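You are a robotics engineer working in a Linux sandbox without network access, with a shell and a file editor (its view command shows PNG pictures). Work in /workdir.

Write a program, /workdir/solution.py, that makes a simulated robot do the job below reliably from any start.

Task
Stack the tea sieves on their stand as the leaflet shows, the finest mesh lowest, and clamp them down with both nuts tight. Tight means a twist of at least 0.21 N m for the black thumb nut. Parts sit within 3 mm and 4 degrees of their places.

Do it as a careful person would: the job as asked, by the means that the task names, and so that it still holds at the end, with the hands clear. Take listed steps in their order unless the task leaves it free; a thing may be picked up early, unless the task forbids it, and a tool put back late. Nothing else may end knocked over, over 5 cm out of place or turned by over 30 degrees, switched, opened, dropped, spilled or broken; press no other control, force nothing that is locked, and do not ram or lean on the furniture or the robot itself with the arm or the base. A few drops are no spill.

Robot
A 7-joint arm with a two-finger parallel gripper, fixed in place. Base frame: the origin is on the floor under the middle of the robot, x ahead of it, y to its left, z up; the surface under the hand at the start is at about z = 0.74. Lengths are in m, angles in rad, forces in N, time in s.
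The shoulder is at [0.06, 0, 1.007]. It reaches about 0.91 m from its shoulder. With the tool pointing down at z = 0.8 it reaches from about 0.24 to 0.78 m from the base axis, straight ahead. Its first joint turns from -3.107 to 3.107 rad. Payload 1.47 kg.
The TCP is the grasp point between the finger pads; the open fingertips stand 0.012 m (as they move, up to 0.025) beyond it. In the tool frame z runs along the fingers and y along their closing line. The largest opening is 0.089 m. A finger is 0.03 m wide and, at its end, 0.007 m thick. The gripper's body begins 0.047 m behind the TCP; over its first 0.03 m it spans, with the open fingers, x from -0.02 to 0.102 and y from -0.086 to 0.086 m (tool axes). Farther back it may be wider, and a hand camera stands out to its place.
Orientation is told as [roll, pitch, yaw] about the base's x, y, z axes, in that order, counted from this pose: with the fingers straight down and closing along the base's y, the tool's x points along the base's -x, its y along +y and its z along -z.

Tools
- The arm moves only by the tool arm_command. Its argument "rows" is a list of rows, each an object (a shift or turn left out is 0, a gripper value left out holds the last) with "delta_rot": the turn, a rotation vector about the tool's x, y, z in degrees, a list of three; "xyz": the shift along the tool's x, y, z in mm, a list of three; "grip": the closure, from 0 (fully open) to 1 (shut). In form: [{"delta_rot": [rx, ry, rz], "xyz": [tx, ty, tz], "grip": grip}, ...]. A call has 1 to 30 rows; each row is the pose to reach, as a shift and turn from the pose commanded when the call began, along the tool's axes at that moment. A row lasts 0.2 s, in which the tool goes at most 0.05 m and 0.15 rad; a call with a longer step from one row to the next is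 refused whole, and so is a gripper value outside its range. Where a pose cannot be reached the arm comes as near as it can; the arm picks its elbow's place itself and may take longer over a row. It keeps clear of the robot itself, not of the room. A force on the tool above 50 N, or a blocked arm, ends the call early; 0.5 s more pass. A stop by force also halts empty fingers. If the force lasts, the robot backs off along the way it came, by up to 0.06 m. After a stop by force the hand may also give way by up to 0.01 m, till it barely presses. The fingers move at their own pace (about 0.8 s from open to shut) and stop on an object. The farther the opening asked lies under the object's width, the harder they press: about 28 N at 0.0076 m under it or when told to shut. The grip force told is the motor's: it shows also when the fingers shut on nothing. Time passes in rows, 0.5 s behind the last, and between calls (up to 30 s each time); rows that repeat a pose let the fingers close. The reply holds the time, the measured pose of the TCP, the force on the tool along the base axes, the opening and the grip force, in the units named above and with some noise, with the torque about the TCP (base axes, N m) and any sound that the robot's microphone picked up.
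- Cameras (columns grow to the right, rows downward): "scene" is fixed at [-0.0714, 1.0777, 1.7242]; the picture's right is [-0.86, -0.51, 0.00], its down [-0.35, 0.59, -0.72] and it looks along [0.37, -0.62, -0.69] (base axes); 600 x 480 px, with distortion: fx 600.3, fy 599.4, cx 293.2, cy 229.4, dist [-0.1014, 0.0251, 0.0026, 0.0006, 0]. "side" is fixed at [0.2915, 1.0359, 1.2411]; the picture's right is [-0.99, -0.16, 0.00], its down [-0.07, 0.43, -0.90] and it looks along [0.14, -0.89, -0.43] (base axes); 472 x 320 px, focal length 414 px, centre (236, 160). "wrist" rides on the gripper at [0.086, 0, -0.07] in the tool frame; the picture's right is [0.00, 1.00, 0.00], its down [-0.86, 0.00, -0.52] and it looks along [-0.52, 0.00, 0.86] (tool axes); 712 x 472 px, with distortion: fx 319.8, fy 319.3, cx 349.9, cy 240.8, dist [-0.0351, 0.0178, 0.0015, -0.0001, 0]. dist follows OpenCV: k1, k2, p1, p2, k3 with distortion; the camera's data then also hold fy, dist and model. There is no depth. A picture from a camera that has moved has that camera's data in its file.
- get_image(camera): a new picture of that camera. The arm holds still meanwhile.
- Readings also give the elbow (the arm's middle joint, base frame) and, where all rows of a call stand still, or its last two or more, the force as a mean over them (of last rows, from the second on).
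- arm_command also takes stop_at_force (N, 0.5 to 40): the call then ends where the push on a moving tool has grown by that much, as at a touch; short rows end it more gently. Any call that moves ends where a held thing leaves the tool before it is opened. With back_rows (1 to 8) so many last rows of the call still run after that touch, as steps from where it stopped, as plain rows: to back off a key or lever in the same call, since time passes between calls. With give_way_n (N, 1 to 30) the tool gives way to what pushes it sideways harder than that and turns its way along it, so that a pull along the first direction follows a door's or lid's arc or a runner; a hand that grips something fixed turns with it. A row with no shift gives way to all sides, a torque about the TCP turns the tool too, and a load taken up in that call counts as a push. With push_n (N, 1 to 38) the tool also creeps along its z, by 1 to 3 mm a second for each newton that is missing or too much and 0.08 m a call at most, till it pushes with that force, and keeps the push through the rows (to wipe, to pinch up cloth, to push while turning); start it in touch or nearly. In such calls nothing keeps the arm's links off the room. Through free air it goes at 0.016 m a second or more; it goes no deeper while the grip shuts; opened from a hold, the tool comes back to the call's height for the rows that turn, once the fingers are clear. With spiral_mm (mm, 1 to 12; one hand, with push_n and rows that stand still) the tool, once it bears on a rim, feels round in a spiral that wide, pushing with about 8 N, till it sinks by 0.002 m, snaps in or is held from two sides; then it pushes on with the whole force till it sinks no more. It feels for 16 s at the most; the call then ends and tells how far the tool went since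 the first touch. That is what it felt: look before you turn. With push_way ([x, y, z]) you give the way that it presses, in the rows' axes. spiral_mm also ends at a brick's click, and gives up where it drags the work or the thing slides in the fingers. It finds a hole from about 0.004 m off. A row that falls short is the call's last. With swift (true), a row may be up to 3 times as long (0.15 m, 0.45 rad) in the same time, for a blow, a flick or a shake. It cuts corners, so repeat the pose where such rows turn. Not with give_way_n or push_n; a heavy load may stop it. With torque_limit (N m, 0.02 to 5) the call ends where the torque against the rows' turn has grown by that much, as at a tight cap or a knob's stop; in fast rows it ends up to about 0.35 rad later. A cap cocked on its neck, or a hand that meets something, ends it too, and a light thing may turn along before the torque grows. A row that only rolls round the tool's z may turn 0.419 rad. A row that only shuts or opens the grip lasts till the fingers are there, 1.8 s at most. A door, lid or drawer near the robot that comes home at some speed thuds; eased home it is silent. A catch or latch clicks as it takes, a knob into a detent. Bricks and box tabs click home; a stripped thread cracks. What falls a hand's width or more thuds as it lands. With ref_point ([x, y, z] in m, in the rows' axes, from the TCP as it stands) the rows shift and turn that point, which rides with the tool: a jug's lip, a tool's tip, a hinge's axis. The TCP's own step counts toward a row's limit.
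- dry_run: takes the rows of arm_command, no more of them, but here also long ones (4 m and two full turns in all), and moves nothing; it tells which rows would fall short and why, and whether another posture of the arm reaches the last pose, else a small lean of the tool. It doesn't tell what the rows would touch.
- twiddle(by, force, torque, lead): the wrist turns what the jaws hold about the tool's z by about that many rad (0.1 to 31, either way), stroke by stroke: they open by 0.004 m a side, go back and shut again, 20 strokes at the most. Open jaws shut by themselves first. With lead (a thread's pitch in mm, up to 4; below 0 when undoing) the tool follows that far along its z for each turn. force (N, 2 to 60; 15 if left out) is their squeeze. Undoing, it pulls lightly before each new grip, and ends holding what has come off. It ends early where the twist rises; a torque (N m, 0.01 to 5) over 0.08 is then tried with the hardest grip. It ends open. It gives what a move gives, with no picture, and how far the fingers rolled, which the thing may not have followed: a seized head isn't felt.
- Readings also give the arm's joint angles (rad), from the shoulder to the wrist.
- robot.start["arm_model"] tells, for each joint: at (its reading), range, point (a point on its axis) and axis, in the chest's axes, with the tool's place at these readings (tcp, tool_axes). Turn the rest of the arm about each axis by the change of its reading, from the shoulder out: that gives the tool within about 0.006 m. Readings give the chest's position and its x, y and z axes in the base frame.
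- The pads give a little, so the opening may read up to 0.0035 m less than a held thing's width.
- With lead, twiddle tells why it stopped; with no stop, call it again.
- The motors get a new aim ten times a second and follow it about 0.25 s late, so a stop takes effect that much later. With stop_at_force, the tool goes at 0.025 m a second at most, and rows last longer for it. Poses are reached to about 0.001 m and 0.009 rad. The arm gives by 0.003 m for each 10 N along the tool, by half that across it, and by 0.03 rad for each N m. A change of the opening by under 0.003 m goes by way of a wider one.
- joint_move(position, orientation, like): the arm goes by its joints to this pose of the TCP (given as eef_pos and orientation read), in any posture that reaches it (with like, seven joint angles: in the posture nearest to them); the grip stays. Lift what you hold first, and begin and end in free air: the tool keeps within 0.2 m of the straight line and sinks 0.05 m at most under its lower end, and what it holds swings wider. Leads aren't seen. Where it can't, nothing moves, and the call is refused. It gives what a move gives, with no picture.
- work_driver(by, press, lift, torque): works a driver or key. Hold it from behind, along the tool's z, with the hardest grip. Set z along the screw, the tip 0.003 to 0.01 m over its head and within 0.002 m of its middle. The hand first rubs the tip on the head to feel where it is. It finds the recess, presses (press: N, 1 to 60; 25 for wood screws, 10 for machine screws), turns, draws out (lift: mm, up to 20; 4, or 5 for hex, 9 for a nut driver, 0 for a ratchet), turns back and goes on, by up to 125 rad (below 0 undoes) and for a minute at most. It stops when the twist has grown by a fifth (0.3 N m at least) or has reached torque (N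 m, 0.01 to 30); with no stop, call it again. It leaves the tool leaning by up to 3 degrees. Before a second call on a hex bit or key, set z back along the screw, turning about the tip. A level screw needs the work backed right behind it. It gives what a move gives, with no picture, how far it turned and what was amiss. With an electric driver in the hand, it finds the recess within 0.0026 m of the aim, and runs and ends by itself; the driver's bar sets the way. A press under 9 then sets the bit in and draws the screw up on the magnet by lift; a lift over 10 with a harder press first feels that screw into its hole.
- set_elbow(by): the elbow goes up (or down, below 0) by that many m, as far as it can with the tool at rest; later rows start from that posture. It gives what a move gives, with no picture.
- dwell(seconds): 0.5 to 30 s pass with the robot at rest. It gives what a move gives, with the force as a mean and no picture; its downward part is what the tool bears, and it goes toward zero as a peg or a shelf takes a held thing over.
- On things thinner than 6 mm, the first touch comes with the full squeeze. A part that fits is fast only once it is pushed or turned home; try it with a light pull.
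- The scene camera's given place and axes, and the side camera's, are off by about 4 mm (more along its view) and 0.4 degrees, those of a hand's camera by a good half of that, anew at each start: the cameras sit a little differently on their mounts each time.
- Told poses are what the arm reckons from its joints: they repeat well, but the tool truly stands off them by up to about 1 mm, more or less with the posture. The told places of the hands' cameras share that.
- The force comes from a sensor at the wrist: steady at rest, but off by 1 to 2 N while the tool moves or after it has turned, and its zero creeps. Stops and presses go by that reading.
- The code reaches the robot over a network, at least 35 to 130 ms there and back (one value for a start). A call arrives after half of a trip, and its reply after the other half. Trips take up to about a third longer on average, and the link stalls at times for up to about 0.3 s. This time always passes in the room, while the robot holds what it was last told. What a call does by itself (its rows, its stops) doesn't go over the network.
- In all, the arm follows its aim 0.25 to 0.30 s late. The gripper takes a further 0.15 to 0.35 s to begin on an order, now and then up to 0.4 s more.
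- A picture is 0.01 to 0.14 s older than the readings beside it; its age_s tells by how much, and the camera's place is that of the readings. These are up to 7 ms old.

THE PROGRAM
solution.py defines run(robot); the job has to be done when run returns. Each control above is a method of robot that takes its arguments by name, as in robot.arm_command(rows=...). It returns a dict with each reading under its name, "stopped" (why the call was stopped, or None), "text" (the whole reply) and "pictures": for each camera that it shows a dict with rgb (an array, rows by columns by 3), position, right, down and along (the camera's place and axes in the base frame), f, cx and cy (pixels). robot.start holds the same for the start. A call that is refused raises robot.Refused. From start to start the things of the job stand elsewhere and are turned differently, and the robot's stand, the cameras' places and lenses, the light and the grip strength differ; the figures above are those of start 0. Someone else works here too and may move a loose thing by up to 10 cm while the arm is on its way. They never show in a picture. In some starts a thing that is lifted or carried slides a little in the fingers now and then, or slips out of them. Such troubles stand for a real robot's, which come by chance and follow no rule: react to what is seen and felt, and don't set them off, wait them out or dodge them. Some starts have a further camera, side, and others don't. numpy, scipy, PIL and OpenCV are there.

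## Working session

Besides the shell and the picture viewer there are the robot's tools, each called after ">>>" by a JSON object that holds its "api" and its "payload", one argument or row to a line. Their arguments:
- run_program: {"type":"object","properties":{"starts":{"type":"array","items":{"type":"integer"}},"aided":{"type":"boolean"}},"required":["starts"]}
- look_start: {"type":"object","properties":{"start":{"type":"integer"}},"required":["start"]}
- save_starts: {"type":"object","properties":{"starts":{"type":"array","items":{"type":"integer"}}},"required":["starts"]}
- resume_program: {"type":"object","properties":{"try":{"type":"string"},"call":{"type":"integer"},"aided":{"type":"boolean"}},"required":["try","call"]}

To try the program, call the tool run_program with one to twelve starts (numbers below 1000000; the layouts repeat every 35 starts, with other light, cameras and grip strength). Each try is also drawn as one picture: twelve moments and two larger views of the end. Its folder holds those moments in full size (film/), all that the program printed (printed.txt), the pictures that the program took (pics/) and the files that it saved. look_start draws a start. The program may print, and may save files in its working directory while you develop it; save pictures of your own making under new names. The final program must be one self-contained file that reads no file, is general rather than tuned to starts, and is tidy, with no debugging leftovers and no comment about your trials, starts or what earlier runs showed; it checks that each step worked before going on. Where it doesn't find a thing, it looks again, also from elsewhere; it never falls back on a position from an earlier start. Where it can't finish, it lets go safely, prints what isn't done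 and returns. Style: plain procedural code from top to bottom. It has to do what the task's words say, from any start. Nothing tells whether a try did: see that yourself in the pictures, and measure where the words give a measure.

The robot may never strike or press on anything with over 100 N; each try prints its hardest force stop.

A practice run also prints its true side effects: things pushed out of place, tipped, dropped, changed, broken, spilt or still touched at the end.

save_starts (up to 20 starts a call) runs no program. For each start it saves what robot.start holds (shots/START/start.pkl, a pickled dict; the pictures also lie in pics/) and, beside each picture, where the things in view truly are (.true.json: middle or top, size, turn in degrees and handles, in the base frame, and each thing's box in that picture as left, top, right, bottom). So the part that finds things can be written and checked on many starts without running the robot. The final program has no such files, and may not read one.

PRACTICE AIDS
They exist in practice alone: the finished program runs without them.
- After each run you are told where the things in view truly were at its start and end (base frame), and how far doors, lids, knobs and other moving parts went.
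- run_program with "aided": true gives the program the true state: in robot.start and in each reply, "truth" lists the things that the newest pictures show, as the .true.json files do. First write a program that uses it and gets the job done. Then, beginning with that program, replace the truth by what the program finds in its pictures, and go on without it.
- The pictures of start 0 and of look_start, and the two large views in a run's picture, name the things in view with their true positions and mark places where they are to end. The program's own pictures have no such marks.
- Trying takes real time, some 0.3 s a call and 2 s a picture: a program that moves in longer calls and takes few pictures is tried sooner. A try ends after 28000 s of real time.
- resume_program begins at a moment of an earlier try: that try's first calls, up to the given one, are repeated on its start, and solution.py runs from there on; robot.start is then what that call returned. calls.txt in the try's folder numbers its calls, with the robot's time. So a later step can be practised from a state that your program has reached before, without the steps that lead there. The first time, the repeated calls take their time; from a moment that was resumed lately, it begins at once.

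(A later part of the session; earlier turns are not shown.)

```bash
cd /workdir; cat src/c_see.py src/d_fit.py src/e_find.py
```

```text
# ---------------------------------------------------------------- pictures

def table_colour(rgb):
    """The table's colour in a picture: the commonest greyish green."""
    pixels = cv2.resize(rgb, None, fx=0.125, fy=0.125, interpolation=cv2.INTER_AREA).reshape(-1, 3) + 1
    tints = pixels / pixels[:, 1:2]
    tint = state.get("tint", TABLE_RGB)
    for width in (0.1, 0.07, 0.05, 0.04):
        near = (np.linalg.norm(tints - tint, axis=1) < width) & (pixels[:, 1] > 40)
        if near.mean() < 0.04:
            return tint * np.median(pixels[:, 1])
        tint = np.median(tints[near], axis=0)
    if near.mean() > 0.2:
        state["tint"] = tint
    return tint * np.median(pixels[near, 1])


def make_view(picture, opening):
    """A picture with its colours set against the table's, its camera's true place, and a mask of all but the hand."""
    rgb = picture["rgb"].astype(np.float32)
    axes = Rotation.from_matrix(np.column_stack([picture["right"], picture["down"], picture["along"]])).as_matrix()
    tool_axes = axes @ CAMERA_AXES.T
    gap = opening / 2
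    hand = np.array([(0.09 + 8.5 * gap, 0.06), (0.17 + 11 * gap, 0.19), (0.23 + 14 * gap, 0.36),
                     (0.38 + 12 * gap, 0.47), (0.70 + 5 * gap, 0.76)])
    hand = np.vstack([hand, hand[::-1] * (-1, 1)]) * picture["f"] + (picture["cx"], picture["cy"])
    return dict(picture, img=(rgb * TABLE_RGB / table_colour(rgb)).astype(np.float32), axes=axes,
                position=picture["position"] + tool_axes @ state["mount"],
                tool=(picture["position"] - tool_axes @ CAMERA, tool_axes),
                seen=cv2.fillPoly(np.ones(rgb.shape[:2], np.uint8), [hand.astype(np.int32)], 0))


def look(robot):
    return make_view(robot.get_image(camera="wrist")["pictures"]["wrist"], state["reply"]["gripper_width"])


def project(view, points):
    q = (points - view["position"]) @ view["axes"]
    depth = np.maximum(q[..., 2], 0.01)
    x, y = np.clip(q[..., 0] / depth, -3, 3), np.clip(q[..., 1] / depth, -3, 3)
    k1, k2, p1, p2, k3 = view.get("dist", (0,) * 5)
    r2 = x * x + y * y
    gain = 1 + r2 * (k1 + r2 * (k2 + r2 * k3))
    u = view["f"] * (x * gain + 2 * p1 * x * y + p2 * (r2 + 2 * x * x)) + view["cx"]
    v = view.get("fy", view["f"]) * (y * gain + p1 * (r2 + 2 * y * y) + 2 * p2 * x * y) + view["cy"]
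    return np.stack([u, v], -1)


def sample(view, points):
    """The colours at these points of the room, and whether each is in view."""
    uv = project(view, points).astype(np.float32).reshape(-1, points.shape[-2], 2)
    colours = cv2.remap(view["img"], uv, None, cv2.INTER_LINEAR, borderMode=cv2.BORDER_REPLICATE)
    seen = cv2.remap(view["seen"], uv, None, cv2.INTER_NEAREST)
    return colours.reshape(points.shape), seen.reshape(points.shape[:-1]) > 0


def grid(centre, half, step, z):
    xs, ys = (np.arange(c - half, c + half, step) for c in centre[:2])
    return np.stack(np.meshgrid(xs, ys, [z], indexing="ij"), -1)[:, :, 0]


def mosaic(views, points):
    """The level plane through these points as seen from above, each spot from the nearest camera."""
    image = np.zeros(points.shape, np.float32)
    best = np.full(points.shape[:2], np.inf)
    for view in views:
        colours, seen = sample(view, points)
        distance = np.where(seen, ((points - view["position"]) ** 2).sum(-1), np.inf)
        image[distance < best] = colours[distance < best]
        best = np.minimum(best, distance)
    return image, np.isfinite(best)


def tint_gap(colours, rgb):
    """How far the hue of these colours lies from the given one."""
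    tints = colours / (colours.mean(-1, keepdims=True) + 1e-3)
    return np.linalg.norm(tints - np.float32(rgb) / np.mean(rgb), axis=-1)


def is_table(colours):
    gap = tint_gap(colours, TABLE_RGB)
    return (gap < 0.13) & (gap < tint_gap(colours, (1, 1, 1))) & (colours[..., 1] > 0.3)


def is_grey(colours):
    gap = tint_gap(colours, (1, 1, 1))
    return (gap < 0.16) & (gap < tint_gap(colours, TABLE_RGB))


def is_blue(colours):
    return (colours[..., 2] > 1.15 * colours[..., 1]) & (colours[..., 2] > 1.35 * colours[..., 0])


# ---------------------------------------------------------------- outlines fitted to pictures

BRIGHT, BLUISH, UNGREEN = np.float32([[0.5, 0.2, 0.3], [-0.6, -1.0, 1.6], [1.6, -2.4, 1.0]])


def circle(radius, z, count=72, at=(0.0, 0.0), lobes=0.0):
    """Points of a level outline, counter-clockwise, and the way that it runs at each."""
    angles = (np.arange(count) + 0.5) * 2 * np.pi / count
    radii = radius - lobes * np.cos(6 * angles)
    points = np.column_stack([at[0] + radii * np.cos(angles), at[1] + radii * np.sin(angles), np.full(count, z)])
    return points, unit(np.roll(points, -1, 0) - np.roll(points, 1, 0))


def rectangle(half, z, spacing=0.005):
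    corners = np.array([(half[0], -half[1], z), (half[0], half[1], z), (-half[0], half[1], z), (-half[0], -half[1], z)])
    points, ways = [], []
    for a, b in zip(corners, np.roll(corners, -1, 0)):
        count = max(10, int(np.linalg.norm(b - a) / spacing))
        points.append(a + (b - a) * np.linspace(0.12, 0.88, count)[:, None])
        ways.append(np.tile(unit(b - a), (count, 1)))
    return np.vstack(points), np.vstack(ways)


def silhouette(outline, foot, eye):
    """A prism's outline as the eye sees it: its top edge at the back, its foot at the front."""
    points, ways = outline
    points[((eye - points) * np.cross(ways, UP)).sum(1) > 0, 2] = foot
    return points, ways


def past_stack(outline, eye):
    """The part of an outline on the stand that the stack doesn't hide."""
    points, ways = outline
    rays = points[:, None] + (eye - points)[:, None] * np.linspace(0, 1, 60)[:, None]
    hidden = ((apart(rays, np.zeros(2)) < RIM + 0.003) & (rays[..., 2] < state["stack"] - ROD_TOP - 0.008)).any(1)
    return points[~hidden], ways[~hidden]


def outlines(kind, eye):
    """What shows of a thing, in its own axes: (colour weights, 1 brighter within / -1 darker / 0 a line, outline)."""
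    if kind == "pan":
        return [(BRIGHT, 1, circle(RIM + 0.0004, 0.0))]
    if kind in CUPS:
        return [(BRIGHT, 0, circle(RIM - 0.0002, 0.0))]
    if kind == "lid":
        return [(BRIGHT, 1, silhouette(circle(RIM + 0.0005, -LID_RIM), -LID_RIM - 0.002, eye)),
                (BRIGHT, -1, silhouette(circle(0.0098, -0.001, 36), -0.011, eye))]
    if kind == "nut":
        return [(BRIGHT, -1, silhouette(circle(0.0149, -0.001, 48, lobes=0.0009), -0.008, eye))]
    if kind == "bar":
        return [(BRIGHT, 1, rectangle(BAR, 0.0))] + [(BRIGHT, -1, circle(0.0048, 0.0, 12, (x, 0.0))) for x in (-ROD, ROD)]
    if kind == "fingers":
        return [(BRIGHT, -1, (np.linspace(a, b, 8) * (1, side, 1), np.tile(unit(b - a) * (side, 1, side), (8, 1))))
                for a, b in FINGER_EDGES for side in (-1, 1)]
    found = [(BLUISH, 1, past_stack(silhouette(rectangle(PLATE, PLATE_TOP - ROD_TOP, 0.008), -ROD_TOP, eye), eye))]
    if "bar" in state["done"]:
        points, ways = rectangle(BAR, SEATED_TOP["bar"] - ROD_TOP, 0.003)
        ends = np.abs(points[:, 0]) > RIM + 0.005
        found.append((UNGREEN, 1, (points[ends], ways[ends])))
    for rod in {-1, 1} - set(state["nuts"]):
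        top = np.array([rod * ROD, 0, 0])
        found.append((BRIGHT, 1, circle(ROD_RADIUS - 0.0009, 0.0, 16, top)))
        for side in (-1, 1) if "bar" not in state["done"] else ():
            points = top + side * ROD_RADIUS * unit(np.cross(eye - top, UP)) - UP * np.linspace(0.002, 0.014, 8)[:, None]
            found.append((UNGREEN, 1, (points, np.tile(-side * UP, (8, 1)))))
    return [entry for entry in found if len(entry[2][0])]


def shifted(place, axes, change):
    return place + axes @ change[:3], axes @ Rotation.from_rotvec(change[3:]).as_matrix()


def scan(view, kind, place, axes, spread, reach):
    """How plainly an outline shows at each step across it, and by how many steps each unknown moves it."""
    eye = (view["position"] - place) @ axes
    steps = np.arange(-reach - 15, reach + 16)
    nudged = [shifted(place, axes, change) for change in np.diag(spread) * 0.01]
    answers, slopes = [], []
    for weights, sign, (points, ways) in outlines(kind, eye):
        uv = project(view, place + points @ axes.T)
        along = unit(project(view, place + (points + 1e-4 * ways) @ axes.T) - uv)
        across = along[:, ::-1] * (-1, 1)
        size = np.maximum(0.3, 0.0002 * view["f"] / np.linalg.norm(points - eye, axis=1))[:, None]
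        line = uv[:, None] + (across * size)[:, None] * steps[:, None]
        profile = sum(cv2.remap(view["img"], (line + (k * along * size)[:, None]).astype(np.float32), None,
                                cv2.INTER_LINEAR, borderMode=cv2.BORDER_REPLICATE) @ weights for k in (-4, 0, 4)) / 3
        if sign:
            answer = -sign * 7.5 * ndimage.gaussian_filter1d(profile, 3, order=1)
        else:
            answer = -50 * ndimage.gaussian_filter1d(profile, 5, order=2)
        slope = np.column_stack([((project(view, a + points @ b.T) - uv) * across / size).sum(1) / 0.01 for a, b in nudged])
        seen = cv2.remap(view["seen"], uv[None].astype(np.float32), None, cv2.INTER_NEAREST)[0] > 0
        answers.append(answer[seen, 15:-15])
        slopes.append(slope[seen])
    return np.vstack(answers), np.vstack(slopes)


def fit(views, thing, spread):
    """Move a thing till its outline lies on the pictures; share then tells how much of the outline was found.

    spread tells how far it may be off, along and about its own axes.
    """
    spread, total = np.array(spread, float), np.zeros(6)
    for reach in (70, 25, 12, 10):
        pose = shifted(thing["place"], thing["axes"], total * spread)
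        answer, slope = map(np.vstack, zip(*[scan(view, thing["kind"], *pose, spread, reach) for view in views]))
        rows = np.arange(len(answer))
        if len(rows) < 20:
            return dict(thing, share=0.0)
        if reach > 20:
            plain = ndimage.gaussian_filter1d(np.tanh(np.maximum(answer, 0) / 0.3), reach / 20)
            plain[:, [0, -1]] = 0
            tries = np.random.default_rng(0).normal(size=(3000, 6)) * (spread > 0) * reach / 70
            tries *= np.linspace(0, 1, len(tries))[:, None] ** 0.3
            at = np.clip(np.rint(tries @ slope.T).astype(int) + reach, 0, 2 * reach)
            total += tries[plain[rows, at].mean(1).argmax()]
            continue
        top = answer[:, 1:-1].argmax(1) + 1
        before, peak, after = (answer[rows, top + k] for k in (-1, 0, 1))
        good = (peak > 0.08) & (peak >= before) & (peak >= after)
        offset = top - reach + np.clip(0.5 * (before - after) / np.minimum(before - 2 * peak + after, -1e-9), -1, 1)
        step = np.zeros(6)
        for width in (6, 4, 3, 2, 2, 2):
            weight = good / (1 + ((offset - slope @ step) / width) ** 2)
            step = np.linalg.solve(slope.T @ (slope * weight[:, None]) + 10 * np.eye(6),
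                                   slope.T @ (offset * weight) - 10 * total)
        total += step
    place, axes = shifted(thing["place"], thing["axes"], total * spread)
    return dict(thing, place=place, axes=axes, share=np.mean(good & (np.abs(offset - slope @ step) < 3.5)))


# ---------------------------------------------------------------- finding things

def band(inner, outer, step, half=(0.0, 0.0), yaw=0.0):
    """A stencil of the spots that lie between two distances from a point, or from a turned rectangle."""
    count = int((np.hypot(*half) + outer) / step) + 1
    spots = np.stack(np.meshgrid(*[np.arange(-count, count + 1) * step] * 2, indexing="ij"), -1)
    beyond = np.abs(spots @ level(yaw)[:2, :2]) - half
    distance = np.linalg.norm(np.maximum(beyond, 0), axis=-1) + np.minimum(beyond.max(-1), 0)
    stencil = ((distance >= inner) & (distance <= outer)).astype(np.float32)
    return stencil / stencil.sum()


def mean_over(image, stencil):
    return cv2.filter2D(image.astype(np.float32), -1, stencil, borderType=cv2.BORDER_CONSTANT)


def peaks(score, least, apart):
    found = np.argwhere((score > least) & (score == ndimage.maximum_filter(score, apart)))
    return sorted(map(tuple, found), key=lambda at: -score[at])


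def oblongs(inside, outside, half, step, least):
    """Where a rectangle of one colour lies on another: the best spots with their turns."""
    yaws = np.arange(0, np.pi, np.pi / 30)
    scores = np.array([mean_over(inside, band(-1, -0.001, step, half, yaw))
                       + mean_over(outside, band(0.003, 0.012, step, half, yaw)) for yaw in yaws])
    return [(at, yaws[scores[:, at[0], at[1]].argmax()]) for at in peaks(scores.max(0), least, 41)]


def nearest_view(views, place, radius):
    """The picture that shows a thing best."""
    around = place + circle(radius, 0.0, 24)[0]
    return max(views, key=lambda view: sample(view, around)[1].mean() - np.linalg.norm(view["position"] - place))


def cup_name(views, thing):
    """Which sieve a cup is, by the colour of its inner wall where the pictures show most of it."""
    points = np.vstack([circle(RIM - 0.001, z)[0] for z in (-0.009, -0.013, -0.017)])
    colours, widths = [], []
    for view in views:
        sight = points - (view["position"] - thing["place"]) @ thing["axes"]
        colour, seen = sample(view, thing["place"] + points @ thing["axes"].T)
        colours.append(colour)
        widths.append(seen * (sight * points)[:, :2].sum(1) / (sight ** 2).sum(1))
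    colours = np.vstack(colours)[np.argsort(-np.concatenate(widths))[:70]]
    colour = np.median(colours[np.argsort(-tint_gap(colours, (1, 1, 1)))[:30]], axis=0)
    if tint_gap(colour, (1, 1, 1)) < 0.26:
        return "pan" if np.percentile(colours.mean(1), 25) > 0.5 else "black"
    return min(WALL_RGB, key=lambda name: tint_gap(colour, WALL_RGB[name]))


def refine(view, thing, off=0.005):
    """Fit a thing that lies flat on the table, or else one that leans on something."""
    turn = {"bar": 0.08, "nut": 0.4}.get(thing["kind"], 0)
    flat = dict(thing, place=np.array([*thing["place"][:2], TABLE + HEIGHT[thing["kind"]]]), axes=level(yaw_of(thing["axes"])))
    flat = fit([view], flat, (off, off, 0, 0, 0, turn))
    if flat["share"] > 0.75 or thing["kind"] == "nut":
        return flat
    leaning = fit([view], thing, (off, off, 0.006, 0.12, 0.12, turn))
    return leaning if leaning["share"] > flat["share"] + 0.15 else flat


def find_parts(views, centre, half, step=0.002):
    """All loose parts that these pictures show around a spot, the plainest first."""
    points = grid(centre, half, step, TABLE + 0.025)
    image, seen = mosaic(views, points)
    soft = cv2.GaussianBlur(image, (0, 0), 0.7)
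    table, grey, light = is_table(soft) & seen, is_grey(soft) & seen, soft @ BRIGHT
    steel, dark = grey & (light > 0.85), grey & (light <= 0.85)

    line = np.clip((light - cv2.GaussianBlur(light, (0, 0), 2.5)) * 5, 0, 1) * seen
    around = mean_over(table, band(0.056, 0.066, step))
    cups = mean_over(seen & ~table, band(0.044, 0.051, step)) + around + mean_over(line, band(0.049, 0.0525, step))
    knobs = mean_over(light, band(0, 0.007, step)) / (mean_over(light, band(0.016, 0.03, step)) + 0.01)
    lids = (mean_over(steel, band(0.016, 0.042, step)) + around / 2 - knobs / 2) * (knobs < 0.6)
    nuts = mean_over(dark, band(0, 0.013, step)) + mean_over(table, band(0.021, 0.03, step))
    guesses = [("lid", at, 0.0) for at in peaks(lids * (around > 0.2), 0.8, 31)]
    guesses += [("black", at, 0.0) for at in peaks(cups * (around > 0.3), 1.4, 31)]
    guesses += [("bar", at, yaw) for at, yaw in oblongs(steel, table, BAR, step, 1.3)]
    guesses += [("nut", at, 0.0) for at in peaks(nuts, 1.45, 13)]

    found = []
    for kind, at, yaw in guesses:
        if apart(points[at], state["stand"]["place"]) < 0.05 or any(apart(points[at], t["place"]) < 0.025 for t in found):
            continue
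        view = nearest_view(views, points[at], 0.02 if kind == "nut" else 0.06)
        thing = refine(view, dict(kind=kind, place=points[at], axes=level(yaw)))
        if kind in CUPS:
            thing = refine(view, dict(thing, kind=cup_name(views, thing)))
        if thing["share"] > 0.56 and all(apart(thing["place"], t["place"]) > 0.025 for t in found):
            found.append(thing)
    return sorted(found, key=lambda thing: -thing["share"])


def find_stand(views, centre, half, step=0.004):
    """The stand, by its blue plate. Its place lies midway between the tops of its rods."""
    points = grid(centre, half, step, TABLE + PLATE_TOP)
    image, seen = mosaic(views, points)
    blue, table = is_blue(image) & seen, is_table(image) & seen
    for at, yaw in oblongs(2.0 * blue + 0.7 * (seen & ~blue & ~table), table, PLATE, step, 1.6)[:3]:
        stand = dict(kind="stand", place=points[at] + UP * (ROD_TOP - PLATE_TOP), axes=level(yaw))
        stand = fit([nearest_view(views, points[at], 0.08)], stand, (0.006, 0.006, 0, 0, 0, 0.08))
        if stand["share"] > 0.45:
            return stand
    return None
```

```bash
cd /workdir; cat src/f_plan.py; cat dev/wrap.py dev/mk.sh dev/sum.sh dev/h.py
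```

```text
# ---------------------------------------------------------------- planning

MAP_STEP = 0.005
MAP = grid((0.3, 0.0), 0.9, MAP_STEP, TABLE)


def cells(points):
    index = np.clip(np.rint((points[..., :2] - MAP[0, 0, :2]) / MAP_STEP).astype(int), 0, len(MAP) - 1)
    return index[..., 0], index[..., 1]


def widen(image, by):
    size = 2 * round(by / MAP_STEP) + 1
    return cv2.dilate(image.astype(np.float32), cv2.getStructuringElement(cv2.MORPH_ELLIPSE, (size, size)))


def footprint(thing):
    if thing["kind"] in ("bar", "stand"):
        local = np.abs((MAP - thing["place"]) @ level(yaw_of(thing["axes"])))
        return (local[..., :2] < (BAR if thing["kind"] == "bar" else PLATE)).all(-1)
    return apart(MAP, thing["place"]) < (0.016 if thing["kind"] == "nut" else RIM)


def hull(points):
    corners = cv2.convexHull(np.int32((points[:, 1::-1] - MAP[0, 0, 1::-1]) / MAP_STEP))
    return cv2.fillConvexPoly(np.zeros(MAP.shape[:2], np.uint8), corners, 1) > 0


def map_room(views):
    """Note where the table is, and what stands on it that isn't part of the job."""
    table, floor = np.zeros((2, *MAP.shape[:2]), bool)
    for view in views:
        colours, seen = sample(view, MAP)
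        table |= seen & is_table(colours)
        floor |= seen & (colours[..., 0] > 1.15 * colours[..., 1])
    patches = ndimage.label(ndimage.binary_opening(table, iterations=2))[0]
    top = MAP[patches == 1 + np.bincount(patches.ravel())[1:].argmax()]
    known = widen(np.any([footprint(thing) for thing in [state["stand"], *state["parts"]]], 0), 0.005) > 0
    other = hull(np.vstack([top, SHOULDER + 3 * (top - SHOULDER)])) & ~table & ~floor & ~known
    state["room"] = EASEL_TOP * ndimage.binary_opening(other, iterations=4) + 0.5 * (apart(MAP, np.zeros(2)) < 0.14)
    state["off table"] = widen(~hull(top), 0.04) > 0


def heights(without):
    """How high everything stands, leaving out one thing: with a narrow margin around it, and with a wide one."""
    stand = state["stand"]
    layers = [state["room"], footprint(stand) * PLATE_TOP, (apart(MAP, stand["place"]) < RIM + 0.002) * state["stack"]]
    layers += [(apart(MAP, seat_of("nut", rod)) < 0.006) * (SEATED_TOP["nut"] if rod in state["nuts"] else ROD_TOP)
               for rod in (-1, 1)]
    layers += [footprint(thing) * (thing["place"][2] - TABLE) for thing in state["parts"] if thing is not without]
    return [widen(np.max(layers, 0), margin) for margin in (0.01, 0.035)]


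def underside(held):
    """Points on the underside of a held part, in the tool's axes."""
    depth = -HEIGHT[held["kind"]]
    if held["kind"] == "bar":
        points = np.linspace((-BAR[0], 0, depth), (BAR[0], 0, depth), 8)
    else:
        points = circle(0.01 if held["kind"] == "nut" else RIM, depth, 14)[0]
    return held["place"] + points @ held["axes"].T


def hazard(stations, points, maps):
    """What it costs to be at these stations with these points of the tool: 100 or more where it can't be."""
    spots = stations[..., None, :3] + points @ np.swapaxes(attitude(stations), -1, -2)
    at = cells(spots)
    hit, near = (spots[..., 2] - TABLE < height[at] for height in maps)
    barred = hit.any(-1) | (apart(stations, np.zeros(2)) < 0.25) | (np.abs(stations[..., 3]) > SPIN_LIMIT)
    return 100 * barred + 100 * hit.mean(-1) + 1.5 * near.any(-1) + 10 * near.mean(-1)


def seat_of(kind, rod=0):
    """Where the middle of a part's top belongs; for a nut, where it starts on its rod."""
    stand = state["stand"]
    return np.array([*(stand["place"] + rod * ROD * stand["axes"][:, 0])[:2], TABLE + SEATED_TOP[kind]])


def catch_of(kind):
    """How far over its seat a part stops if it misses."""
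    return {"bar": ROD_TOP + BAR_THICKNESS - SEATED_TOP["bar"], "nut": 0.0}.get(kind, SPIGOT)


def as_held(kind, side):
    """A part in the tool's axes. A cup is held by its wall and lies to that side of the fingers."""
    return dict(kind=kind, place=np.array([0, side * (RIM - 0.0016), HOLD[kind][0]]), axes=FLIP)


def grasp_of(thing, heading, side):
    """The station for a grasp, at the heading nearest to the given one that suits the thing."""
    period = {"bar": np.pi, "nut": np.pi / 3}.get(thing["kind"])
    if period:
        heading += (yaw_of(thing["axes"]) - heading + period / 2) % period - period / 2
    held = as_held(thing["kind"], side)["place"]
    across = held[1] * level(heading)[:, 1]
    pinch = thing["place"] + across - UP * (across @ thing["axes"][:, 2] + 0.009)
    at = station(pinch + UP * (held[2] + 0.009), heading)
    at[:3] = pinch - attitude(at)[:, 2] * (held[2] + 0.009)
    return at


def hover_of(grasp):
    return raised(grasp, 0.06) - np.append(0.02 * attitude(grasp)[:, 0], 0)


def deliveries(kind, side, rod):
    """The ways to bring a part over its seat: (heading, station beside the stand, station over the seat)."""
    held, stand = as_held(kind, side)["place"], state["stand"]
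    over = seat_of(kind, rod) + UP * (catch_of(kind) + 0.016 + held[2])
    headings = [azimuth(over) + 1.6] if kind == "nut" else yaw_of(stand["axes"]) + np.array([0, np.pi])
    ways = []
    for heading in headings:
        place = over + held[1] * level(heading)[:, 1]
        for out in [side * level(heading)[:, 1]] if side else [stand["axes"][:, 1], -stand["axes"][:, 1]]:
            beside = place + out * (STAGE - abs(held[1]))
            beside[2] = TABLE + HEIGHT[kind] + LIFT + held[2]
            ways.append((heading, station(beside, heading), station(place, heading)))
    return ways


def length_of(steps):
    return np.linalg.norm(steps * (1, 1, 1, 0.12), axis=-1)


def best_route(start, end, points, maps):
    """The cheapest low way between two stations that bends twice at most, and its cost."""
    random = np.random.default_rng(0)
    best = np.linspace(start, end, 4)
    for scatter in (0.2, 0.08, 0.03):
        routes = np.tile(best, (150, 1, 1))
        routes[:, 1:3] += (random.normal(size=(150, 2, 4)) + random.normal(size=(150, 1, 4))) * (1, 1, 0, 5) \
            * np.linspace(0, scatter, 150)[:, None, None]
        legs = np.diff(routes, axis=1)
        stations = routes[:, :3, None] + legs[:, :, None] * np.linspace(0.1, 1, 10)[:, None]
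        below = stations[..., None, :3] + points[len(HAND):] @ np.swapaxes(attitude(stations), -1, -2)
        rate = 1 + hazard(stations, points, maps) + 5 * lean_at(stations)
        rate += (3 * (maps[0][cells(below)] > 0) + 2 * state["off table"][cells(below)]).mean(-1)
        costs = (rate.mean(-1) * length_of(legs)).sum(-1)
        best = routes[costs.argmin()]
    return best, costs.min()


def make_plan(thing, rod):
    """Choose the grasp and the way to the stand that keep farthest from everything. None if there is no room."""
    kind, maps = thing["kind"], heights(thing)
    on_stack = is_on_stack(thing)
    count = {"bar": 2, "nut": 6}.get(kind, 24)
    options = []
    for side in (-1, 1) if kind in CUPS else (0,):
        points = np.vstack([HAND, underside(as_held(kind, side))])
        ways = [(*way, 0.1 * hazard(way[1], points, maps) + 20 * (lean_at(raised(way[1], way[2][2] - way[1][2]))
                                                                     + lean_at(way[2])) + 10 * (abs(way[2][3]) > SPIN_LIMIT))
                for way in deliveries(kind, side, rod)]
        for heading in yaw_of(state["stand"]["axes"]) + np.arange(count) * 2 * np.pi / count:
            grasp = grasp_of(thing, heading, side)
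            cost = 0.1 * (hazard(grasp, HAND, maps) + hazard(hover_of(grasp), HAND, maps))
            cost += lean_at(grasp) * (3 + 10 * abs(math.cos(grasp[3]))) - 30 * (grasp[2] - thing["place"][2] - HOLD[kind][0])
            for final, beside, over, more in ways:
                far = length_of((over if on_stack else beside) - grasp)
                options.append(dict(kind=kind, rod=rod, side=side, grasp=grasp, heading=final, beside=beside, over=over,
                                    points=points, cost=cost + more * (not on_stack), far=far))
    options = sorted(options, key=lambda plan: plan["cost"] + plan["far"] * (1 + 20 * on_stack))
    if on_stack:
        return dict(options[0], route=None) if options[0]["cost"] < 10 else None
    plans = []
    for plan in options[:40]:
        if len(plans) >= 4 and min(p["cost"] for p in plans) < plan["cost"] + 1.5 * plan["far"] + 0.2:
            break
        route, cost = best_route(raised(plan["grasp"], LIFT), plan["beside"], plan["points"], maps)
        plans.append(dict(plan, route=route, cost=plan["cost"] + cost))
    best = min(plans, key=lambda plan: plan["cost"])
    return best if best["cost"] < 9 else None


def is_on_stack(thing):
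    return thing["kind"] != "nut" and apart(thing["place"], state["stand"]["place"]) < 0.025



# ================= DEV WRAPPER =================
import pickle as _pk, time as _tm, traceback as _tb, re as _re
np.set_printoptions(suppress=True, linewidth=220, precision=4, legacy='1.25')
_NAME={'pan':'sieve pan','lid':'sieve lid','bar':'clamp bar','nut':'black thumb nut','stand':'sieve stand',**{c:c+' test sieve' for c in CUPS[1:]}}
_D={'n':0,'truth':None,'depth':0,'clock':0}
def _p(*a): print('  '*_D['depth']+' '.join(str(x) for x in a), flush=True)
class _Proxy:
    def __init__(s, r): s.r=r; s.start=r.start; s.Refused=r.Refused
    def __getattr__(s, name):
        f=getattr(s.r,name)
        def call(**kw):
            try: rep=f(**kw)
            except s.r.Refused as e:
                _p('!! refused',name,str(e)[:200]); raise
            _D['n']+=1
            if rep.get('truth') is not None and name=='get_image': _D['truth']=rep['truth']
            if name=='get_image':
                pics=rep['pictures']
                _pk.dump(dict(pictures=pics,truth=rep.get('truth'),mount=state['mount'],tint=state.get('tint',TABLE_RGB),opening=state['reply']['gripper_width'],stand=state.get('stand')),open(f"v{_D['n']:03d}.pkl",'wb'))
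                _p(f"#{_D['n']} image")
            else:
                if name=='twiddle': _p('ROLLED',rep.get('fingers rolled'),rep.get('strokes'))
                _D['clock']=rep['clock']
                o={k:v for k,v in kw.items() if k not in('rows','position','orientation','like')}
                h=_re.findall(r'heard[^\n]*',rep['text'])
                _p(f"#{_D['n']} t={rep['clock']:.1f} {name[:5]} {len(kw.get('rows',[]))} {o or ''} pos={np.array(rep['eef_pos'])} w={rep['gripper_width']:.4f} F={np.round(rep['ft_force'],1)} Mz={rep['moment'][2]:.3f} j7={rep['joint angles'][6] if 'joint angles' in rep else ''}",('STOP '+str(rep['stopped'])[:160]) if rep['stopped'] else '',h or '')
            return rep
        return call
def _fmt(x):
    if isinstance(x,dict) and 'place' in x and 'kind' in x:
        return f"<{x['kind']} {x['place']} yaw={math.degrees(yaw_of(x['axes'])):.1f} tilt={math.degrees(tilt_of(x['axes'])):.1f} sh={x.get('share',-1):.2f}>"
    if isinstance(x,dict) and 'grasp' in x: return f"<plan {x['kind']} side={x['side']} grasp={x['grasp']} over={x['over']} cost={x['cost']:.2f}>"
    if isinstance(x,dict): return '{..}'
    if isinstance(x,_Proxy): return ''
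    if isinstance(x,list): return '['+' '.join(_fmt(y) for y in x)+']'
    return str(x)
def _true(kind):
    return ' '.join(f"[{t.get('centre',t.get('middle'))} yaw={t.get('yaw')} tilt={t.get('tilt')}]" for t in (_D['truth'] or []) if t['name']==_NAME[kind])
def _wrap(name):
    f=globals()[name]
    def g(*a,**k):
        loud=name in _LOUD
        if loud: _p('>',name,*[_fmt(x) for x in a]); _D['depth']+=1
        t=_tm.process_time()
        try: r=f(*a,**k)
        finally:
            if loud: _D['depth']-=1
        extra=''
        kinds=[x['kind'] if isinstance(x,dict) else x for x in a if (isinstance(x,dict) and 'kind' in x) or (isinstance(x,str) and x in _NAME)]
        if name in('recognise','on_stack','in_hand','search','is_seated') and kinds: extra='TRUE '+_true(kinds[0])+' STAND '+_true('stand')
        if name=='in_hand':
            pl,ax=a[0]['tool']; extra=f"world={pl+ax@r['place']} "+extra
        if name in('gauge_stand','survey','check_seat'): extra=_fmt(state.get('stand'))+' TRUE '+_true('stand')
        if name=='survey': extra+='\n'+'\n'.join('      '+_fmt(x) for x in state['parts'])
        _p('<',name,_fmt(r),extra,f'cpu={_tm.process_time()-t:.1f}')
        return r
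    globals()[name]=g
_LOUD=[n for n in 'calibrate survey gauge_stand search pick_up carry put_down lower_in check_seat stack start_nut run_down screw_on tighten'.split() if n in globals()]+globals().get('_MORE_LOUD',[])
for _n in _LOUD+[n for n in 'recognise on_stack in_hand make_plan is_seated'.split() if n in globals()]: _wrap(_n)
_run=run
def run(robot):
    try: _run(_Proxy(robot))
    except Exception: _tb.print_exc(file=__import__('sys').stdout); raise
    _p('END clock',_D['clock'])
    print(' '*4200)
#!/bin/sh
cd /workdir; cat src/*.py $1 dev/wrap.py > solution.py; python -c "import ast;ast.parse(open('solution.py').read())"; wc -l solution.py
#!/bin/sh
for d in /workdir/runs/$1_start*; do echo "== $(basename $d)"; grep -E "trying again|< carry False|recognise None|put_down <|left the tool|heard|refused|< gauge_stand False|start_nut None|run_down False|tighten False|Not done|make_plan None|on_stack None|is_seated False|< search|Error|blocked|STOP.*(50|limit )" $d/printed.txt | sed -E 's/ STAND.*//; s/^ +//; s/; the commanded.*//; s/F=\[.*STOP/STOP/' | cut -c1-190; done
import sys,glob,pickle,time,os; sys.path.insert(0,'/workdir/dev')
exec(compile(''.join(open(f).read() for f in sorted(glob.glob('/workdir/src/*.py'))),'sol','exec'))
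state.update(mount=np.zeros(3),done=[],nuts={},stack=RING_TOP,parts=[])
NAME={'pan':'sieve pan','lid':'sieve lid','bar':'clamp bar','nut':'black thumb nut','stand':'sieve stand',**{c:c+' test sieve' for c in CUPS[1:]}}
def lv(f,opening=0.0):
    r=pickle.load(open(f,'rb'))
    if 'mount' in r: state['mount']=r['mount']; state['tint']=r['tint']
    v=make_view(r['pictures']['wrist'],r.get('opening',opening)); v['truth']=r.get('truth'); v['file']=f; v['extra']=r; return v
def cal(d):
    state.pop('tint',None); state['mount']=np.zeros(3); v=make_view(pickle.load(open(f'/workdir/shots/{d}/start.pkl','rb'))['pictures']['wrist'],0); v['seen'][:]=1
    f=fit([v],dict(kind='fingers',place=v['tool'][0],axes=v['tool'][1]),(.002,.002,.003,0,0,0)); state['mount']=(v['tool'][0]-f['place'])@v['tool'][1]; return f['share']
def tr(v,k): return [t for t in v['truth'] if t['name']==NAME[k]]
def bgr(im): return np.clip(im[...,::-1]*130,0,255).astype(np.uint8).copy()
def tile(ims,cols,out='/workdir/view/a.png'):
    h=max(i.shape[0] for i in ims); w=max(i.shape[1] for i in ims)
    ims=[cv2.copyMakeBorder(i,0,h-i.shape[0],0,w-i.shape[1],0) for i in ims]
    while len(ims)%cols: ims.append(np.zeros_like(ims[0]))
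    cv2.imwrite(out,np.vstack([np.hstack(ims[i:i+cols]) for i in range(0,len(ims),cols)]))
np.set_printoptions(suppress=True,linewidth=200,precision=4,legacy='1.25')
def draw(v,t,im=None,col=(0,0,255)):
    im=bgr(v['img']) if im is None else im
    eye=(v['position']-t['place'])@t['axes']
    for w,s,(p,_) in outlines(t['kind'],eye):
        for u in project(v,t['place']+p@t['axes'].T): cv2.circle(im,(int(u[0]*16),int(u[1]*16)),8,col,-1,cv2.LINE_AA,4)
    return im
STARTS=[1,7,8,9,12,16,18,19,22,28,30,31]
```

```bash
cd /workdir; tail -40 runs/018_start2/printed.txt | cut -c1-260
```

```text
Not done: tight
> tighten  1 0.5
  #262 t=421.6 arm_c 15  pos=[0.48   0.3895 0.9996] w=0.0436 F=[ 0.  -0.1 -0.1] Mz=0.000 j7=3.061  
  #263 t=423.1 arm_c 5 {'stop_at_force': 6} pos=[0.4795 0.3898 0.9821] w=0.0436 F=[ 0.1 -0.2  0.3] Mz=0.000 j7=3.051  
  ROLLED 0.0 0
  #264 t=425.8 twidd 0 {'by': 6.283185307179586, 'torque': 0.5, 'lead': 1.25} pos=[0.4795 0.3898 0.9821] w=0.0000 F=[-0.2  0.1  0.1] Mz=0.010 j7=3.051 STOP the jaws are shut, and hold nothing 
  ROLLED 0.0 0
  #265 t=427.9 twidd 0 {'by': 6.283185307179586, 'torque': 0.5, 'lead': 1.25} pos=[0.4795 0.3898 0.9821] w=0.0000 F=[-0.1  0.   0.1] Mz=0.000 j7=3.051 STOP the jaws are shut, and hold nothing 
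< tighten False  cpu=0.0
Not done: tight
> tighten  -1 0.5
  #266 t=428.9 arm_c 16  pos=[0.4801 0.389  0.9999] w=0.0439 F=[0.2 0.  0.1] Mz=0.000 j7=3.06  
  #267 t=430.5 arm_c 5 {'stop_at_force': 6} pos=[0.48   0.3897 0.9818] w=0.0439 F=[ 0.2 -0.1  0.1] Mz=0.000 j7=3.051  
  ROLLED 0.0 0
  #268 t=433.2 twidd 0 {'by': 6.283185307179586, 'torque': 0.5, 'lead': 1.25} pos=[0.48   0.3896 0.9819] w=0.0000 F=[ 0.2  0.  -0.1] Mz=0.010 j7=3.051 STOP the jaws are shut, and hold nothing 
  ROLLED 0.0 0
  #269 t=435.3 twidd 0 {'by': 6.283185307179586, 'torque': 0.5, 'lead': 1.25} pos=[0.48   0.3896 0.9819] w=0.0000 F=[ 0.1  0.  -0.1] Mz=0.010 j7=3.051 STOP the jaws are shut, and hold nothing 
< tighten False  cpu=0.0
Not done: tight
> tighten  1 0.55
  #270 t=436.9 arm_c 15  pos=[0.4794 0.3893 0.9996] w=0.0436 F=[-0.1  0.1 -0.2] Mz=0.000 j7=3.06  
  #271 t=438.4 arm_c 5 {'stop_at_force': 6} pos=[0.4797 0.3893 0.9816] w=0.0436 F=[0.2 0.  0. ] Mz=0.010 j7=3.049  
  ROLLED 0.0 0
  #272 t=441.1 twidd 0 {'by': 6.283185307179586, 'torque': 0.55, 'lead': 1.25} pos=[0.4797 0.3893 0.9815] w=0.0000 F=[0.3 0.  0. ] Mz=0.000 j7=3.049 STOP the jaws are shut, and hold nothing 
  ROLLED 0.0 0
  #273 t=443.2 twidd 0 {'by': 6.283185307179586, 'torque': 0.55, 'lead': 1.25} pos=[0.4797 0.3893 0.9815] w=0.0000 F=[ 0.1 -0.2  0. ] Mz=0.000 j7=3.049 STOP the jaws are shut, and hold nothing 
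< tighten False  cpu=0.0
Not done: tight
> tighten  -1 0.55
  #274 t=444.2 arm_c 16  pos=[0.4805 0.3884 0.9997] w=0.0443 F=[0.2 0.2 0.4] Mz=0.010 j7=3.06  
  #275 t=445.8 arm_c 5 {'stop_at_force': 6} pos=[0.4799 0.3891 0.9815] w=0.0443 F=[-0.1  0.3  0.1] Mz=0.000 j7=3.053  
  ROLLED 0.0 0
  #276 t=448.5 twidd 0 {'by': 6.283185307179586, 'torque': 0.55, 'lead': 1.25} pos=[0.48   0.389  0.9816] w=0.0000 F=[ 0.   0.2 -0.1] Mz=0.000 j7=3.053 STOP the jaws are shut, and hold nothing 
  ROLLED 0.0 0
  #277 t=450.6 twidd 0 {'by': 6.283185307179586, 'torque': 0.55, 'lead': 1.25} pos=[0.48   0.389  0.9816] w=0.0000 F=[0.  0.2 0. ] Mz=-0.010 j7=3.053 STOP the jaws are shut, and hold nothing 
< tighten False  cpu=0.0
Not done: tight
#278 t=451.4 arm_c 2  pos=[0.4798 0.3889 1.0059] w=0.0000 F=[ 0.1 -0.2 -0.4] Mz=-0.010 j7=3.065  
END clock 451.4
                                                                                                                                                                                                                                                                    
```

```bash
cd /workdir; grep -n -B22 -A14 -m1 "> tighten" runs/018_start2/printed.txt | cut -c1-230; grep -n -B4 -A8 -m1 "> tighten" runs/018_start4/printed.txt | cut -c1-230
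```

```text
410-    #234 t=358.5 arm_c 1  pos=[0.4797 0.3901 0.9598] w=0.0439 F=[ 0.2 -0.1  0.1] Mz=0.000 j7=-2.389  
411-    #235 t=359.7 arm_c 1  pos=[0.4796 0.3903 0.9598] w=0.0266 F=[0.3 0.6 0.1] Mz=-0.020 j7=-2.388  
412-    #236 t=363.7 arm_c 13 {'torque_limit': 0.2} pos=[0.4797 0.3902 0.9591] w=0.0266 F=[ 0.2  1.  -1.9] Mz=-0.030 j7=2.674  
413-    #237 t=365.7 arm_c 1  pos=[0.4797 0.3903 0.9601] w=0.0439 F=[-0.2  0.2  0. ] Mz=0.000 j7=2.674  
414-    #238 t=368.9 arm_c 13  pos=[0.4793 0.3901 0.9598] w=0.0439 F=[0.2 0.  0. ] Mz=0.000 j7=-2.398  
415-    #239 t=369.7 arm_c 1  pos=[0.4793 0.39   0.9589] w=0.0439 F=[-0.2 -0.1  0.2] Mz=0.000 j7=-2.393  
416-    #240 t=371.1 arm_c 1  pos=[0.4792 0.3901 0.9589] w=0.0266 F=[0.1 0.5 0.2] Mz=-0.010 j7=-2.393  
417-    #241 t=375.1 arm_c 13 {'torque_limit': 0.2} pos=[0.4795 0.3898 0.9577] w=0.0266 F=[ 0.3  0.6 -2.3] Mz=-0.030 j7=2.67  
418-    #242 t=377.1 arm_c 1  pos=[0.4795 0.3898 0.9586] w=0.0439 F=[-0.2  0.2 -0.2] Mz=0.000 j7=2.67  
419-    #243 t=380.3 arm_c 13  pos=[0.4799 0.3901 0.9581] w=0.0439 F=[ 0.   0.1 -0.3] Mz=-0.010 j7=-2.4  
420-    #244 t=381.1 arm_c 1  pos=[0.4801 0.3902 0.9577] w=0.0439 F=[ 0.   0.  -0.2] Mz=0.000 j7=-2.395  
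421-    #245 t=382.4 arm_c 1  pos=[0.4798 0.3902 0.9575] w=0.0266 F=[-0.2 -0.6 -0.3] Mz=-0.010 j7=-2.395  
422-    #246 t=386.4 arm_c 13 {'torque_limit': 0.2} pos=[0.4798 0.3904 0.9564] w=0.0266 F=[ 0.4  0.5 -1.8] Mz=-0.030 j7=2.667  
423-    #247 t=388.4 arm_c 1  pos=[0.4798 0.3904 0.9572] w=0.0439 F=[0.1 0.4 0.2] Mz=0.010 j7=2.667  
424-    #248 t=391.6 arm_c 13  pos=[0.4793 0.3907 0.9575] w=0.0439 F=[-0.1  0.3  0.3] Mz=-0.010 j7=-2.396  
425-    #249 t=392.4 arm_c 1  pos=[0.4794 0.3906 0.9564] w=0.0439 F=[0.3 0.1 0.2] Mz=0.010 j7=-2.391  
426-    #250 t=393.8 arm_c 1  pos=[0.4794 0.3902 0.9564] w=0.0266 F=[ 0.6 -0.3  0.1] Mz=-0.020 j7=-2.389  
427-    #251 t=397.8 arm_c 13 {'torque_limit': 0.2} pos=[0.4797 0.3899 0.9554] w=0.0266 F=[ 0.7  0.8 -2.1] Mz=-0.030 j7=2.391  
428-  < run_down True  cpu=0.1
429-  #252 t=399.8 arm_c 1  pos=[0.4796 0.3898 0.9564] w=0.0439 F=[-0.3  0.3  0.1] Mz=0.000 j7=2.391  
430-  #253 t=401.0 arm_c 3  pos=[0.4798 0.3905 1.0065] w=0.0439 F=[-0.1  0.2  0.2] Mz=0.000 j7=2.396  
431-< screw_on True  cpu=0.8
432:> tighten  1 0.25
433-  #254 t=404.6 arm_c 24  pos=[0.4798 0.3886 1.    ] w=0.0439 F=[-0.2 -0.1  0.3] Mz=0.000 j7=3.058  
434-  #255 t=407.0 arm_c 5 {'stop_at_force': 6} pos=[0.4794 0.3907 0.9821] w=0.0439 F=[ 0.1 -0.2 -0.2] Mz=0.010 j7=3.054  
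435-  ROLLED 0.0 0
436-  #256 t=410.0 twidd 0 {'by': 6.283185307179586, 'torque': 0.25, 'lead': 1.25} pos=[0.4795 0.3906 0.9822] w=0.0000 F=[-0.1 -0.1 -0.1] Mz=0.010 j7=3.053 STOP the jaws are shut, and hold nothing 
437-  ROLLED 0.0 0
438-  #257 t=412.1 twidd 0 {'by': 6.283185307179586, 'torque': 0.25, 'lead': 1.25} pos=[0.4795 0.3906 0.9822] w=0.0000 F=[-0.1 -0.1  0. ] Mz=0.010 j7=3.053 STOP the jaws are shut, and hold nothing 
439-< tighten False  cpu=0.0
440-Not done: tight
441-> tighten  -1 0.25
442-  #258 t=413.6 arm_c 16  pos=[0.4799 0.39   0.9995] w=0.0436 F=[0.2 0.  0. ] Mz=0.000 j7=3.06  
443-  #259 t=415.2 arm_c 5 {'stop_at_force': 6} pos=[0.4797 0.3902 0.9811] w=0.0436 F=[ 0.1 -0.1  0.2] Mz=0.000 j7=3.049  
444-  ROLLED 0.0 0
445-  #260 t=417.9 twidd 0 {'by': 6.283185307179586, 'torque': 0.25, 'lead': 1.25} pos=[0.4802 0.3897 0.9812] w=0.0000 F=[ 0.2 -0.2 -0.1] Mz=0.000 j7=3.049 STOP the jaws are shut, and hold nothing 
446-  ROLLED 0.0 0
478-  < run_down True  cpu=0.1
479-  #279 t=430.4 arm_c 1  pos=[0.3288 0.3947 0.9566] w=0.0439 F=[-0.2  2.9  6. ] Mz=-0.010 j7=2.433  
480-  #280 t=431.6 arm_c 3  pos=[0.3287 0.3945 1.0066] w=0.0439 F=[-0.3  3.   5.9] Mz=-0.010 j7=2.419  
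481-< screw_on True  cpu=0.9
482:> tighten  1 0.25
483-  #281 t=435.4 arm_c 24  pos=[0.3293 0.3945 0.9991] w=0.0439 F=[-0.2  1.1  2.4] Mz=-0.010 j7=3.056  
484-  #282 t=437.0 arm_c 5 {'stop_at_force': 6} pos=[0.3282 0.3944 0.9816] w=0.0439 F=[0.2 0.  0.2] Mz=0.010 j7=3.054  
485-  ROLLED 0.0 0
486-  #283 t=439.7 twidd 0 {'by': 6.283185307179586, 'torque': 0.25, 'lead': 1.25} pos=[0.3283 0.3943 0.9817] w=0.0000 F=[0.2 0.  0.3] Mz=0.000 j7=3.054 STOP the jaws are shut, and hold nothing 
487-  ROLLED 0.0 0
488-  #284 t=441.9 twidd 0 {'by': 6.283185307179586, 'torque': 0.25, 'lead': 1.25} pos=[0.3283 0.3943 0.9817] w=0.0000 F=[ 0.2 -0.1  0.1] Mz=0.000 j7=3.054 STOP the jaws are shut, and hold nothing 
489-< tighten False  cpu=0.0
490-Not done: tight
```

```bash
cd /workdir; for s in 5 15; do grep -A45 -m1 "> stack  bar" runs/018_start$s/printed.txt | cut -c1-300 | tail -32; done
```

```text
    < recognise <bar [0.3107 0.2973 0.768 ] yaw=86.9 tilt=0.0 sh=1.00> TRUE [[0.311, 0.297, 0.754] yaw=-93.0 tilt=0] STAND [[0.429, 0.392, 0.836] yaw=-48.0 tilt=0] cpu=0.0
    #144 t=205.4 arm_c 1  pos=[0.3108 0.2979 0.8031] w=0.0400 F=[ 1.5  0.5 -0.7] Mz=-0.010 j7=-0.642  
    #145 t=207.4 arm_c 7 {'stop_at_force': 6} pos=[0.3108 0.2971 0.7767] w=0.0400 F=[ 0.1 -0.3  0.1] Mz=0.000 j7=-0.637  
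    #146 t=208.9 arm_c 1  pos=[0.3107 0.2971 0.7767] w=0.0221 F=[ 0.1 -0.2  0.1] Mz=0.010 j7=-0.637  
  < pick_up <plan bar side=0 grasp=[ 0.3107  0.2973  0.777  -0.6469] over=[ 0.4293  0.3931  0.966  -1.4806] cost=0.10>  cpu=0.5
  > carry  <plan bar side=0 grasp=[ 0.3107  0.2973  0.777  -0.6469] over=[ 0.4293  0.3931  0.966  -1.4806] cost=0.10>
    #147 t=211.8 arm_c 11  pos=[0.2985 0.2768 0.8194] w=0.0221 F=[-1.  -0.3 -0.4] Mz=0.010 j7=-1.443  
    #148 image
    < in_hand <bar [-0.0004  0.0001  0.0103] yaw=-0.1 tilt=0.3 sh=1.00> world=[0.2993 0.2769 0.809 ] TRUE [[0.299, 0.276, 0.797] yaw=-48.0 tilt=0] STAND [[0.429, 0.392, 0.836] yaw=-48.0 tilt=0] cpu=0.0
    #149 t=214.5 arm_c 9  pos=[0.4296 0.393  0.9669] w=0.0221 F=[-0.9 -0.5 -0.3] Mz=0.010 j7=-1.484  
  < carry True  cpu=0.1
  > lower_in  <plan bar side=0 grasp=[ 0.3107  0.2973  0.777  -0.6469] over=[ 0.4293  0.3931  0.966  -1.4806] cost=0.10>
    #150 image
    < in_hand <bar [-0.0001 -0.      0.0095] yaw=-0.2 tilt=0.8 sh=0.79> world=[0.4296 0.3933 0.9578] TRUE [[0.43, 0.393, 0.945] yaw=-48.0 tilt=0] STAND [[0.429, 0.392, 0.836] yaw=-48.0 tilt=0] cpu=0.0
    #151 t=215.8 arm_c 2  pos=[0.4289 0.3934 0.9535] w=0.0221 F=[-0.9 -0.6  0.1] Mz=0.010 j7=-1.471  
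    #152 t=219.5 arm_c 14 {'stop_at_force': 5} pos=[0.4292 0.3938 0.9374] w=0.0221 F=[ 0.1 -0.3  0.2] Mz=-0.010 j7=-1.471 STOP stopped in row 14: the force on the tool changed by as much as was asked; the commanded pose now lies on the row's line, as far along as the tool got 
  < lower_in None  cpu=0.1
  #153 t=220.8 arm_c 1  pos=[0.4292 0.3938 0.9374] w=0.0400 F=[ 0.  -0.3 -0.2] Mz=0.000 j7=-1.471  
  #154 t=222.1 arm_c 3  pos=[0.4291 0.3937 0.9874] w=0.0400 F=[ 0.1 -0.2 -0.5] Mz=0.000 j7=-1.471  
  > check_seat  bar
    #155 image
    < on_stack <bar [0.4298 0.3938 0.9215] yaw=131.6 tilt=0.5 sh=0.81> TRUE [[0.43, 0.393, 0.911] yaw=-49.0 tilt=0] STAND [[0.429, 0.392, 0.836] yaw=-48.0 tilt=0] cpu=0.0
    < is_seated False TRUE [[0.43, 0.393, 0.911] yaw=-49.0 tilt=0] STAND [[0.429, 0.392, 0.836] yaw=-48.0 tilt=0] cpu=0.0
  < check_seat False <stand [0.4282 0.393  0.933 ] yaw=131.3 tilt=0.0 sh=0.77> TRUE [[0.429, 0.392, 0.836] yaw=-48.0 tilt=0] cpu=0.1
The bar isn't in its place yet; trying again.
  > pick_up  bar 0
    < make_plan None  cpu=0.0
  < pick_up None  cpu=0.0
< stack False  cpu=0.8
Not done: bar
END clock 222.1
                                                                                                                                                                                                                                                                                                            
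    < recognise <bar [0.3529 0.3116 0.768 ] yaw=2.9 tilt=0.0 sh=1.00> TRUE [[0.353, 0.312, 0.754] yaw=-177.0 tilt=0] STAND [[0.491, 0.378, 0.836] yaw=-45.0 tilt=0] cpu=0.0
    #143 t=199.6 arm_c 1  pos=[0.3535 0.3118 0.8031] w=0.0399 F=[-0.3  0.1  0.2] Mz=0.030 j7=-2.365  
    #144 t=201.7 arm_c 7 {'stop_at_force': 6} pos=[0.3531 0.3116 0.7767] w=0.0399 F=[ 0.2  0.  -0.1] Mz=0.000 j7=-2.361  
    #145 t=203.1 arm_c 1  pos=[0.3531 0.3116 0.7768] w=0.0219 F=[ 0.3 -0.3  0.2] Mz=0.020 j7=-2.361  
  < pick_up <plan bar side=0 grasp=[ 0.3529  0.3116  0.777  -2.3756] over=[ 0.4911  0.3781  0.966  -1.6337] cost=0.31>  cpu=0.5
  > carry  <plan bar side=0 grasp=[ 0.3529  0.3116  0.777  -2.3756] over=[ 0.4911  0.3781  0.966  -1.6337] cost=0.31>
    #146 t=205.9 arm_c 11  pos=[0.3669 0.2543 0.8186] w=0.0219 F=[ 0.2 -0.3 -1. ] Mz=-0.030 j7=-1.663  
    #147 image
    < in_hand <bar [-0.      0.0003  0.0098] yaw=0.2 tilt=0.2 sh=0.97> world=[0.3672 0.2536 0.8092] TRUE [[0.367, 0.254, 0.796] yaw=135.0 tilt=0] STAND [[0.491, 0.378, 0.836] yaw=-45.0 tilt=0] cpu=0.0
    #148 t=208.6 arm_c 9  pos=[0.4905 0.3785 0.9664] w=0.0219 F=[ 0.5 -0.1 -0.6] Mz=-0.040 j7=-1.634  
  < carry True  cpu=0.1
  > lower_in  <plan bar side=0 grasp=[ 0.3529  0.3116  0.777  -2.3756] over=[ 0.4911  0.3781  0.966  -1.6337] cost=0.31>
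    #149 image
    < in_hand <bar [0.0001 0.0002 0.0093] yaw=0.1 tilt=0.6 sh=0.79> world=[0.4905 0.3777 0.9575] TRUE [[0.491, 0.378, 0.944] yaw=135.0 tilt=0] STAND [[0.491, 0.378, 0.836] yaw=-45.0 tilt=0] cpu=0.0
    #150 t=209.8 arm_c 2  pos=[0.4906 0.3777 0.9533] w=0.0219 F=[ 0.7  0.3 -0.6] Mz=-0.030 j7=-1.641  
    #151 t=213.5 arm_c 14 {'stop_at_force': 5} pos=[0.4911 0.3782 0.9361] w=0.0219 F=[ 0.2 -0.3  0.7] Mz=0.000 j7=-1.641 STOP stopped in row 14: the force on the tool changed by as much as was asked; the commanded pose now lies on the row's line, as far along as the tool got 
  < lower_in None  cpu=0.1
  #152 t=214.7 arm_c 1  pos=[0.491  0.3782 0.936 ] w=0.0399 F=[ 0.2 -0.5 -0.1] Mz=0.000 j7=-1.641  
  #153 t=215.9 arm_c 3  pos=[0.4913 0.3781 0.9857] w=0.0399 F=[-0.1 -0.5  0. ] Mz=0.000 j7=-1.639  
  > check_seat  bar
    #154 image
    < on_stack <bar [0.492  0.378  0.9222] yaw=134.9 tilt=0.7 sh=0.83> TRUE [[0.492, 0.378, 0.911] yaw=135.0 tilt=0] STAND [[0.491, 0.378, 0.836] yaw=-45.0 tilt=0] cpu=0.0
    < is_seated False TRUE [[0.492, 0.378, 0.911] yaw=135.0 tilt=0] STAND [[0.491, 0.378, 0.836] yaw=-45.0 tilt=0] cpu=0.0
  < check_seat False <stand [0.4909 0.378  0.933 ] yaw=134.7 tilt=0.0 sh=0.83> TRUE [[0.491, 0.378, 0.836] yaw=-45.0 tilt=0] cpu=0.1
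The bar isn't in its place yet; trying again.
  > pick_up  bar 0
    < make_plan None  cpu=0.0
  < pick_up None  cpu=0.0
< stack False  cpu=0.8
Not done: bar
END clock 215.9
                                                                                                                                                                                                                                                                                                            
```

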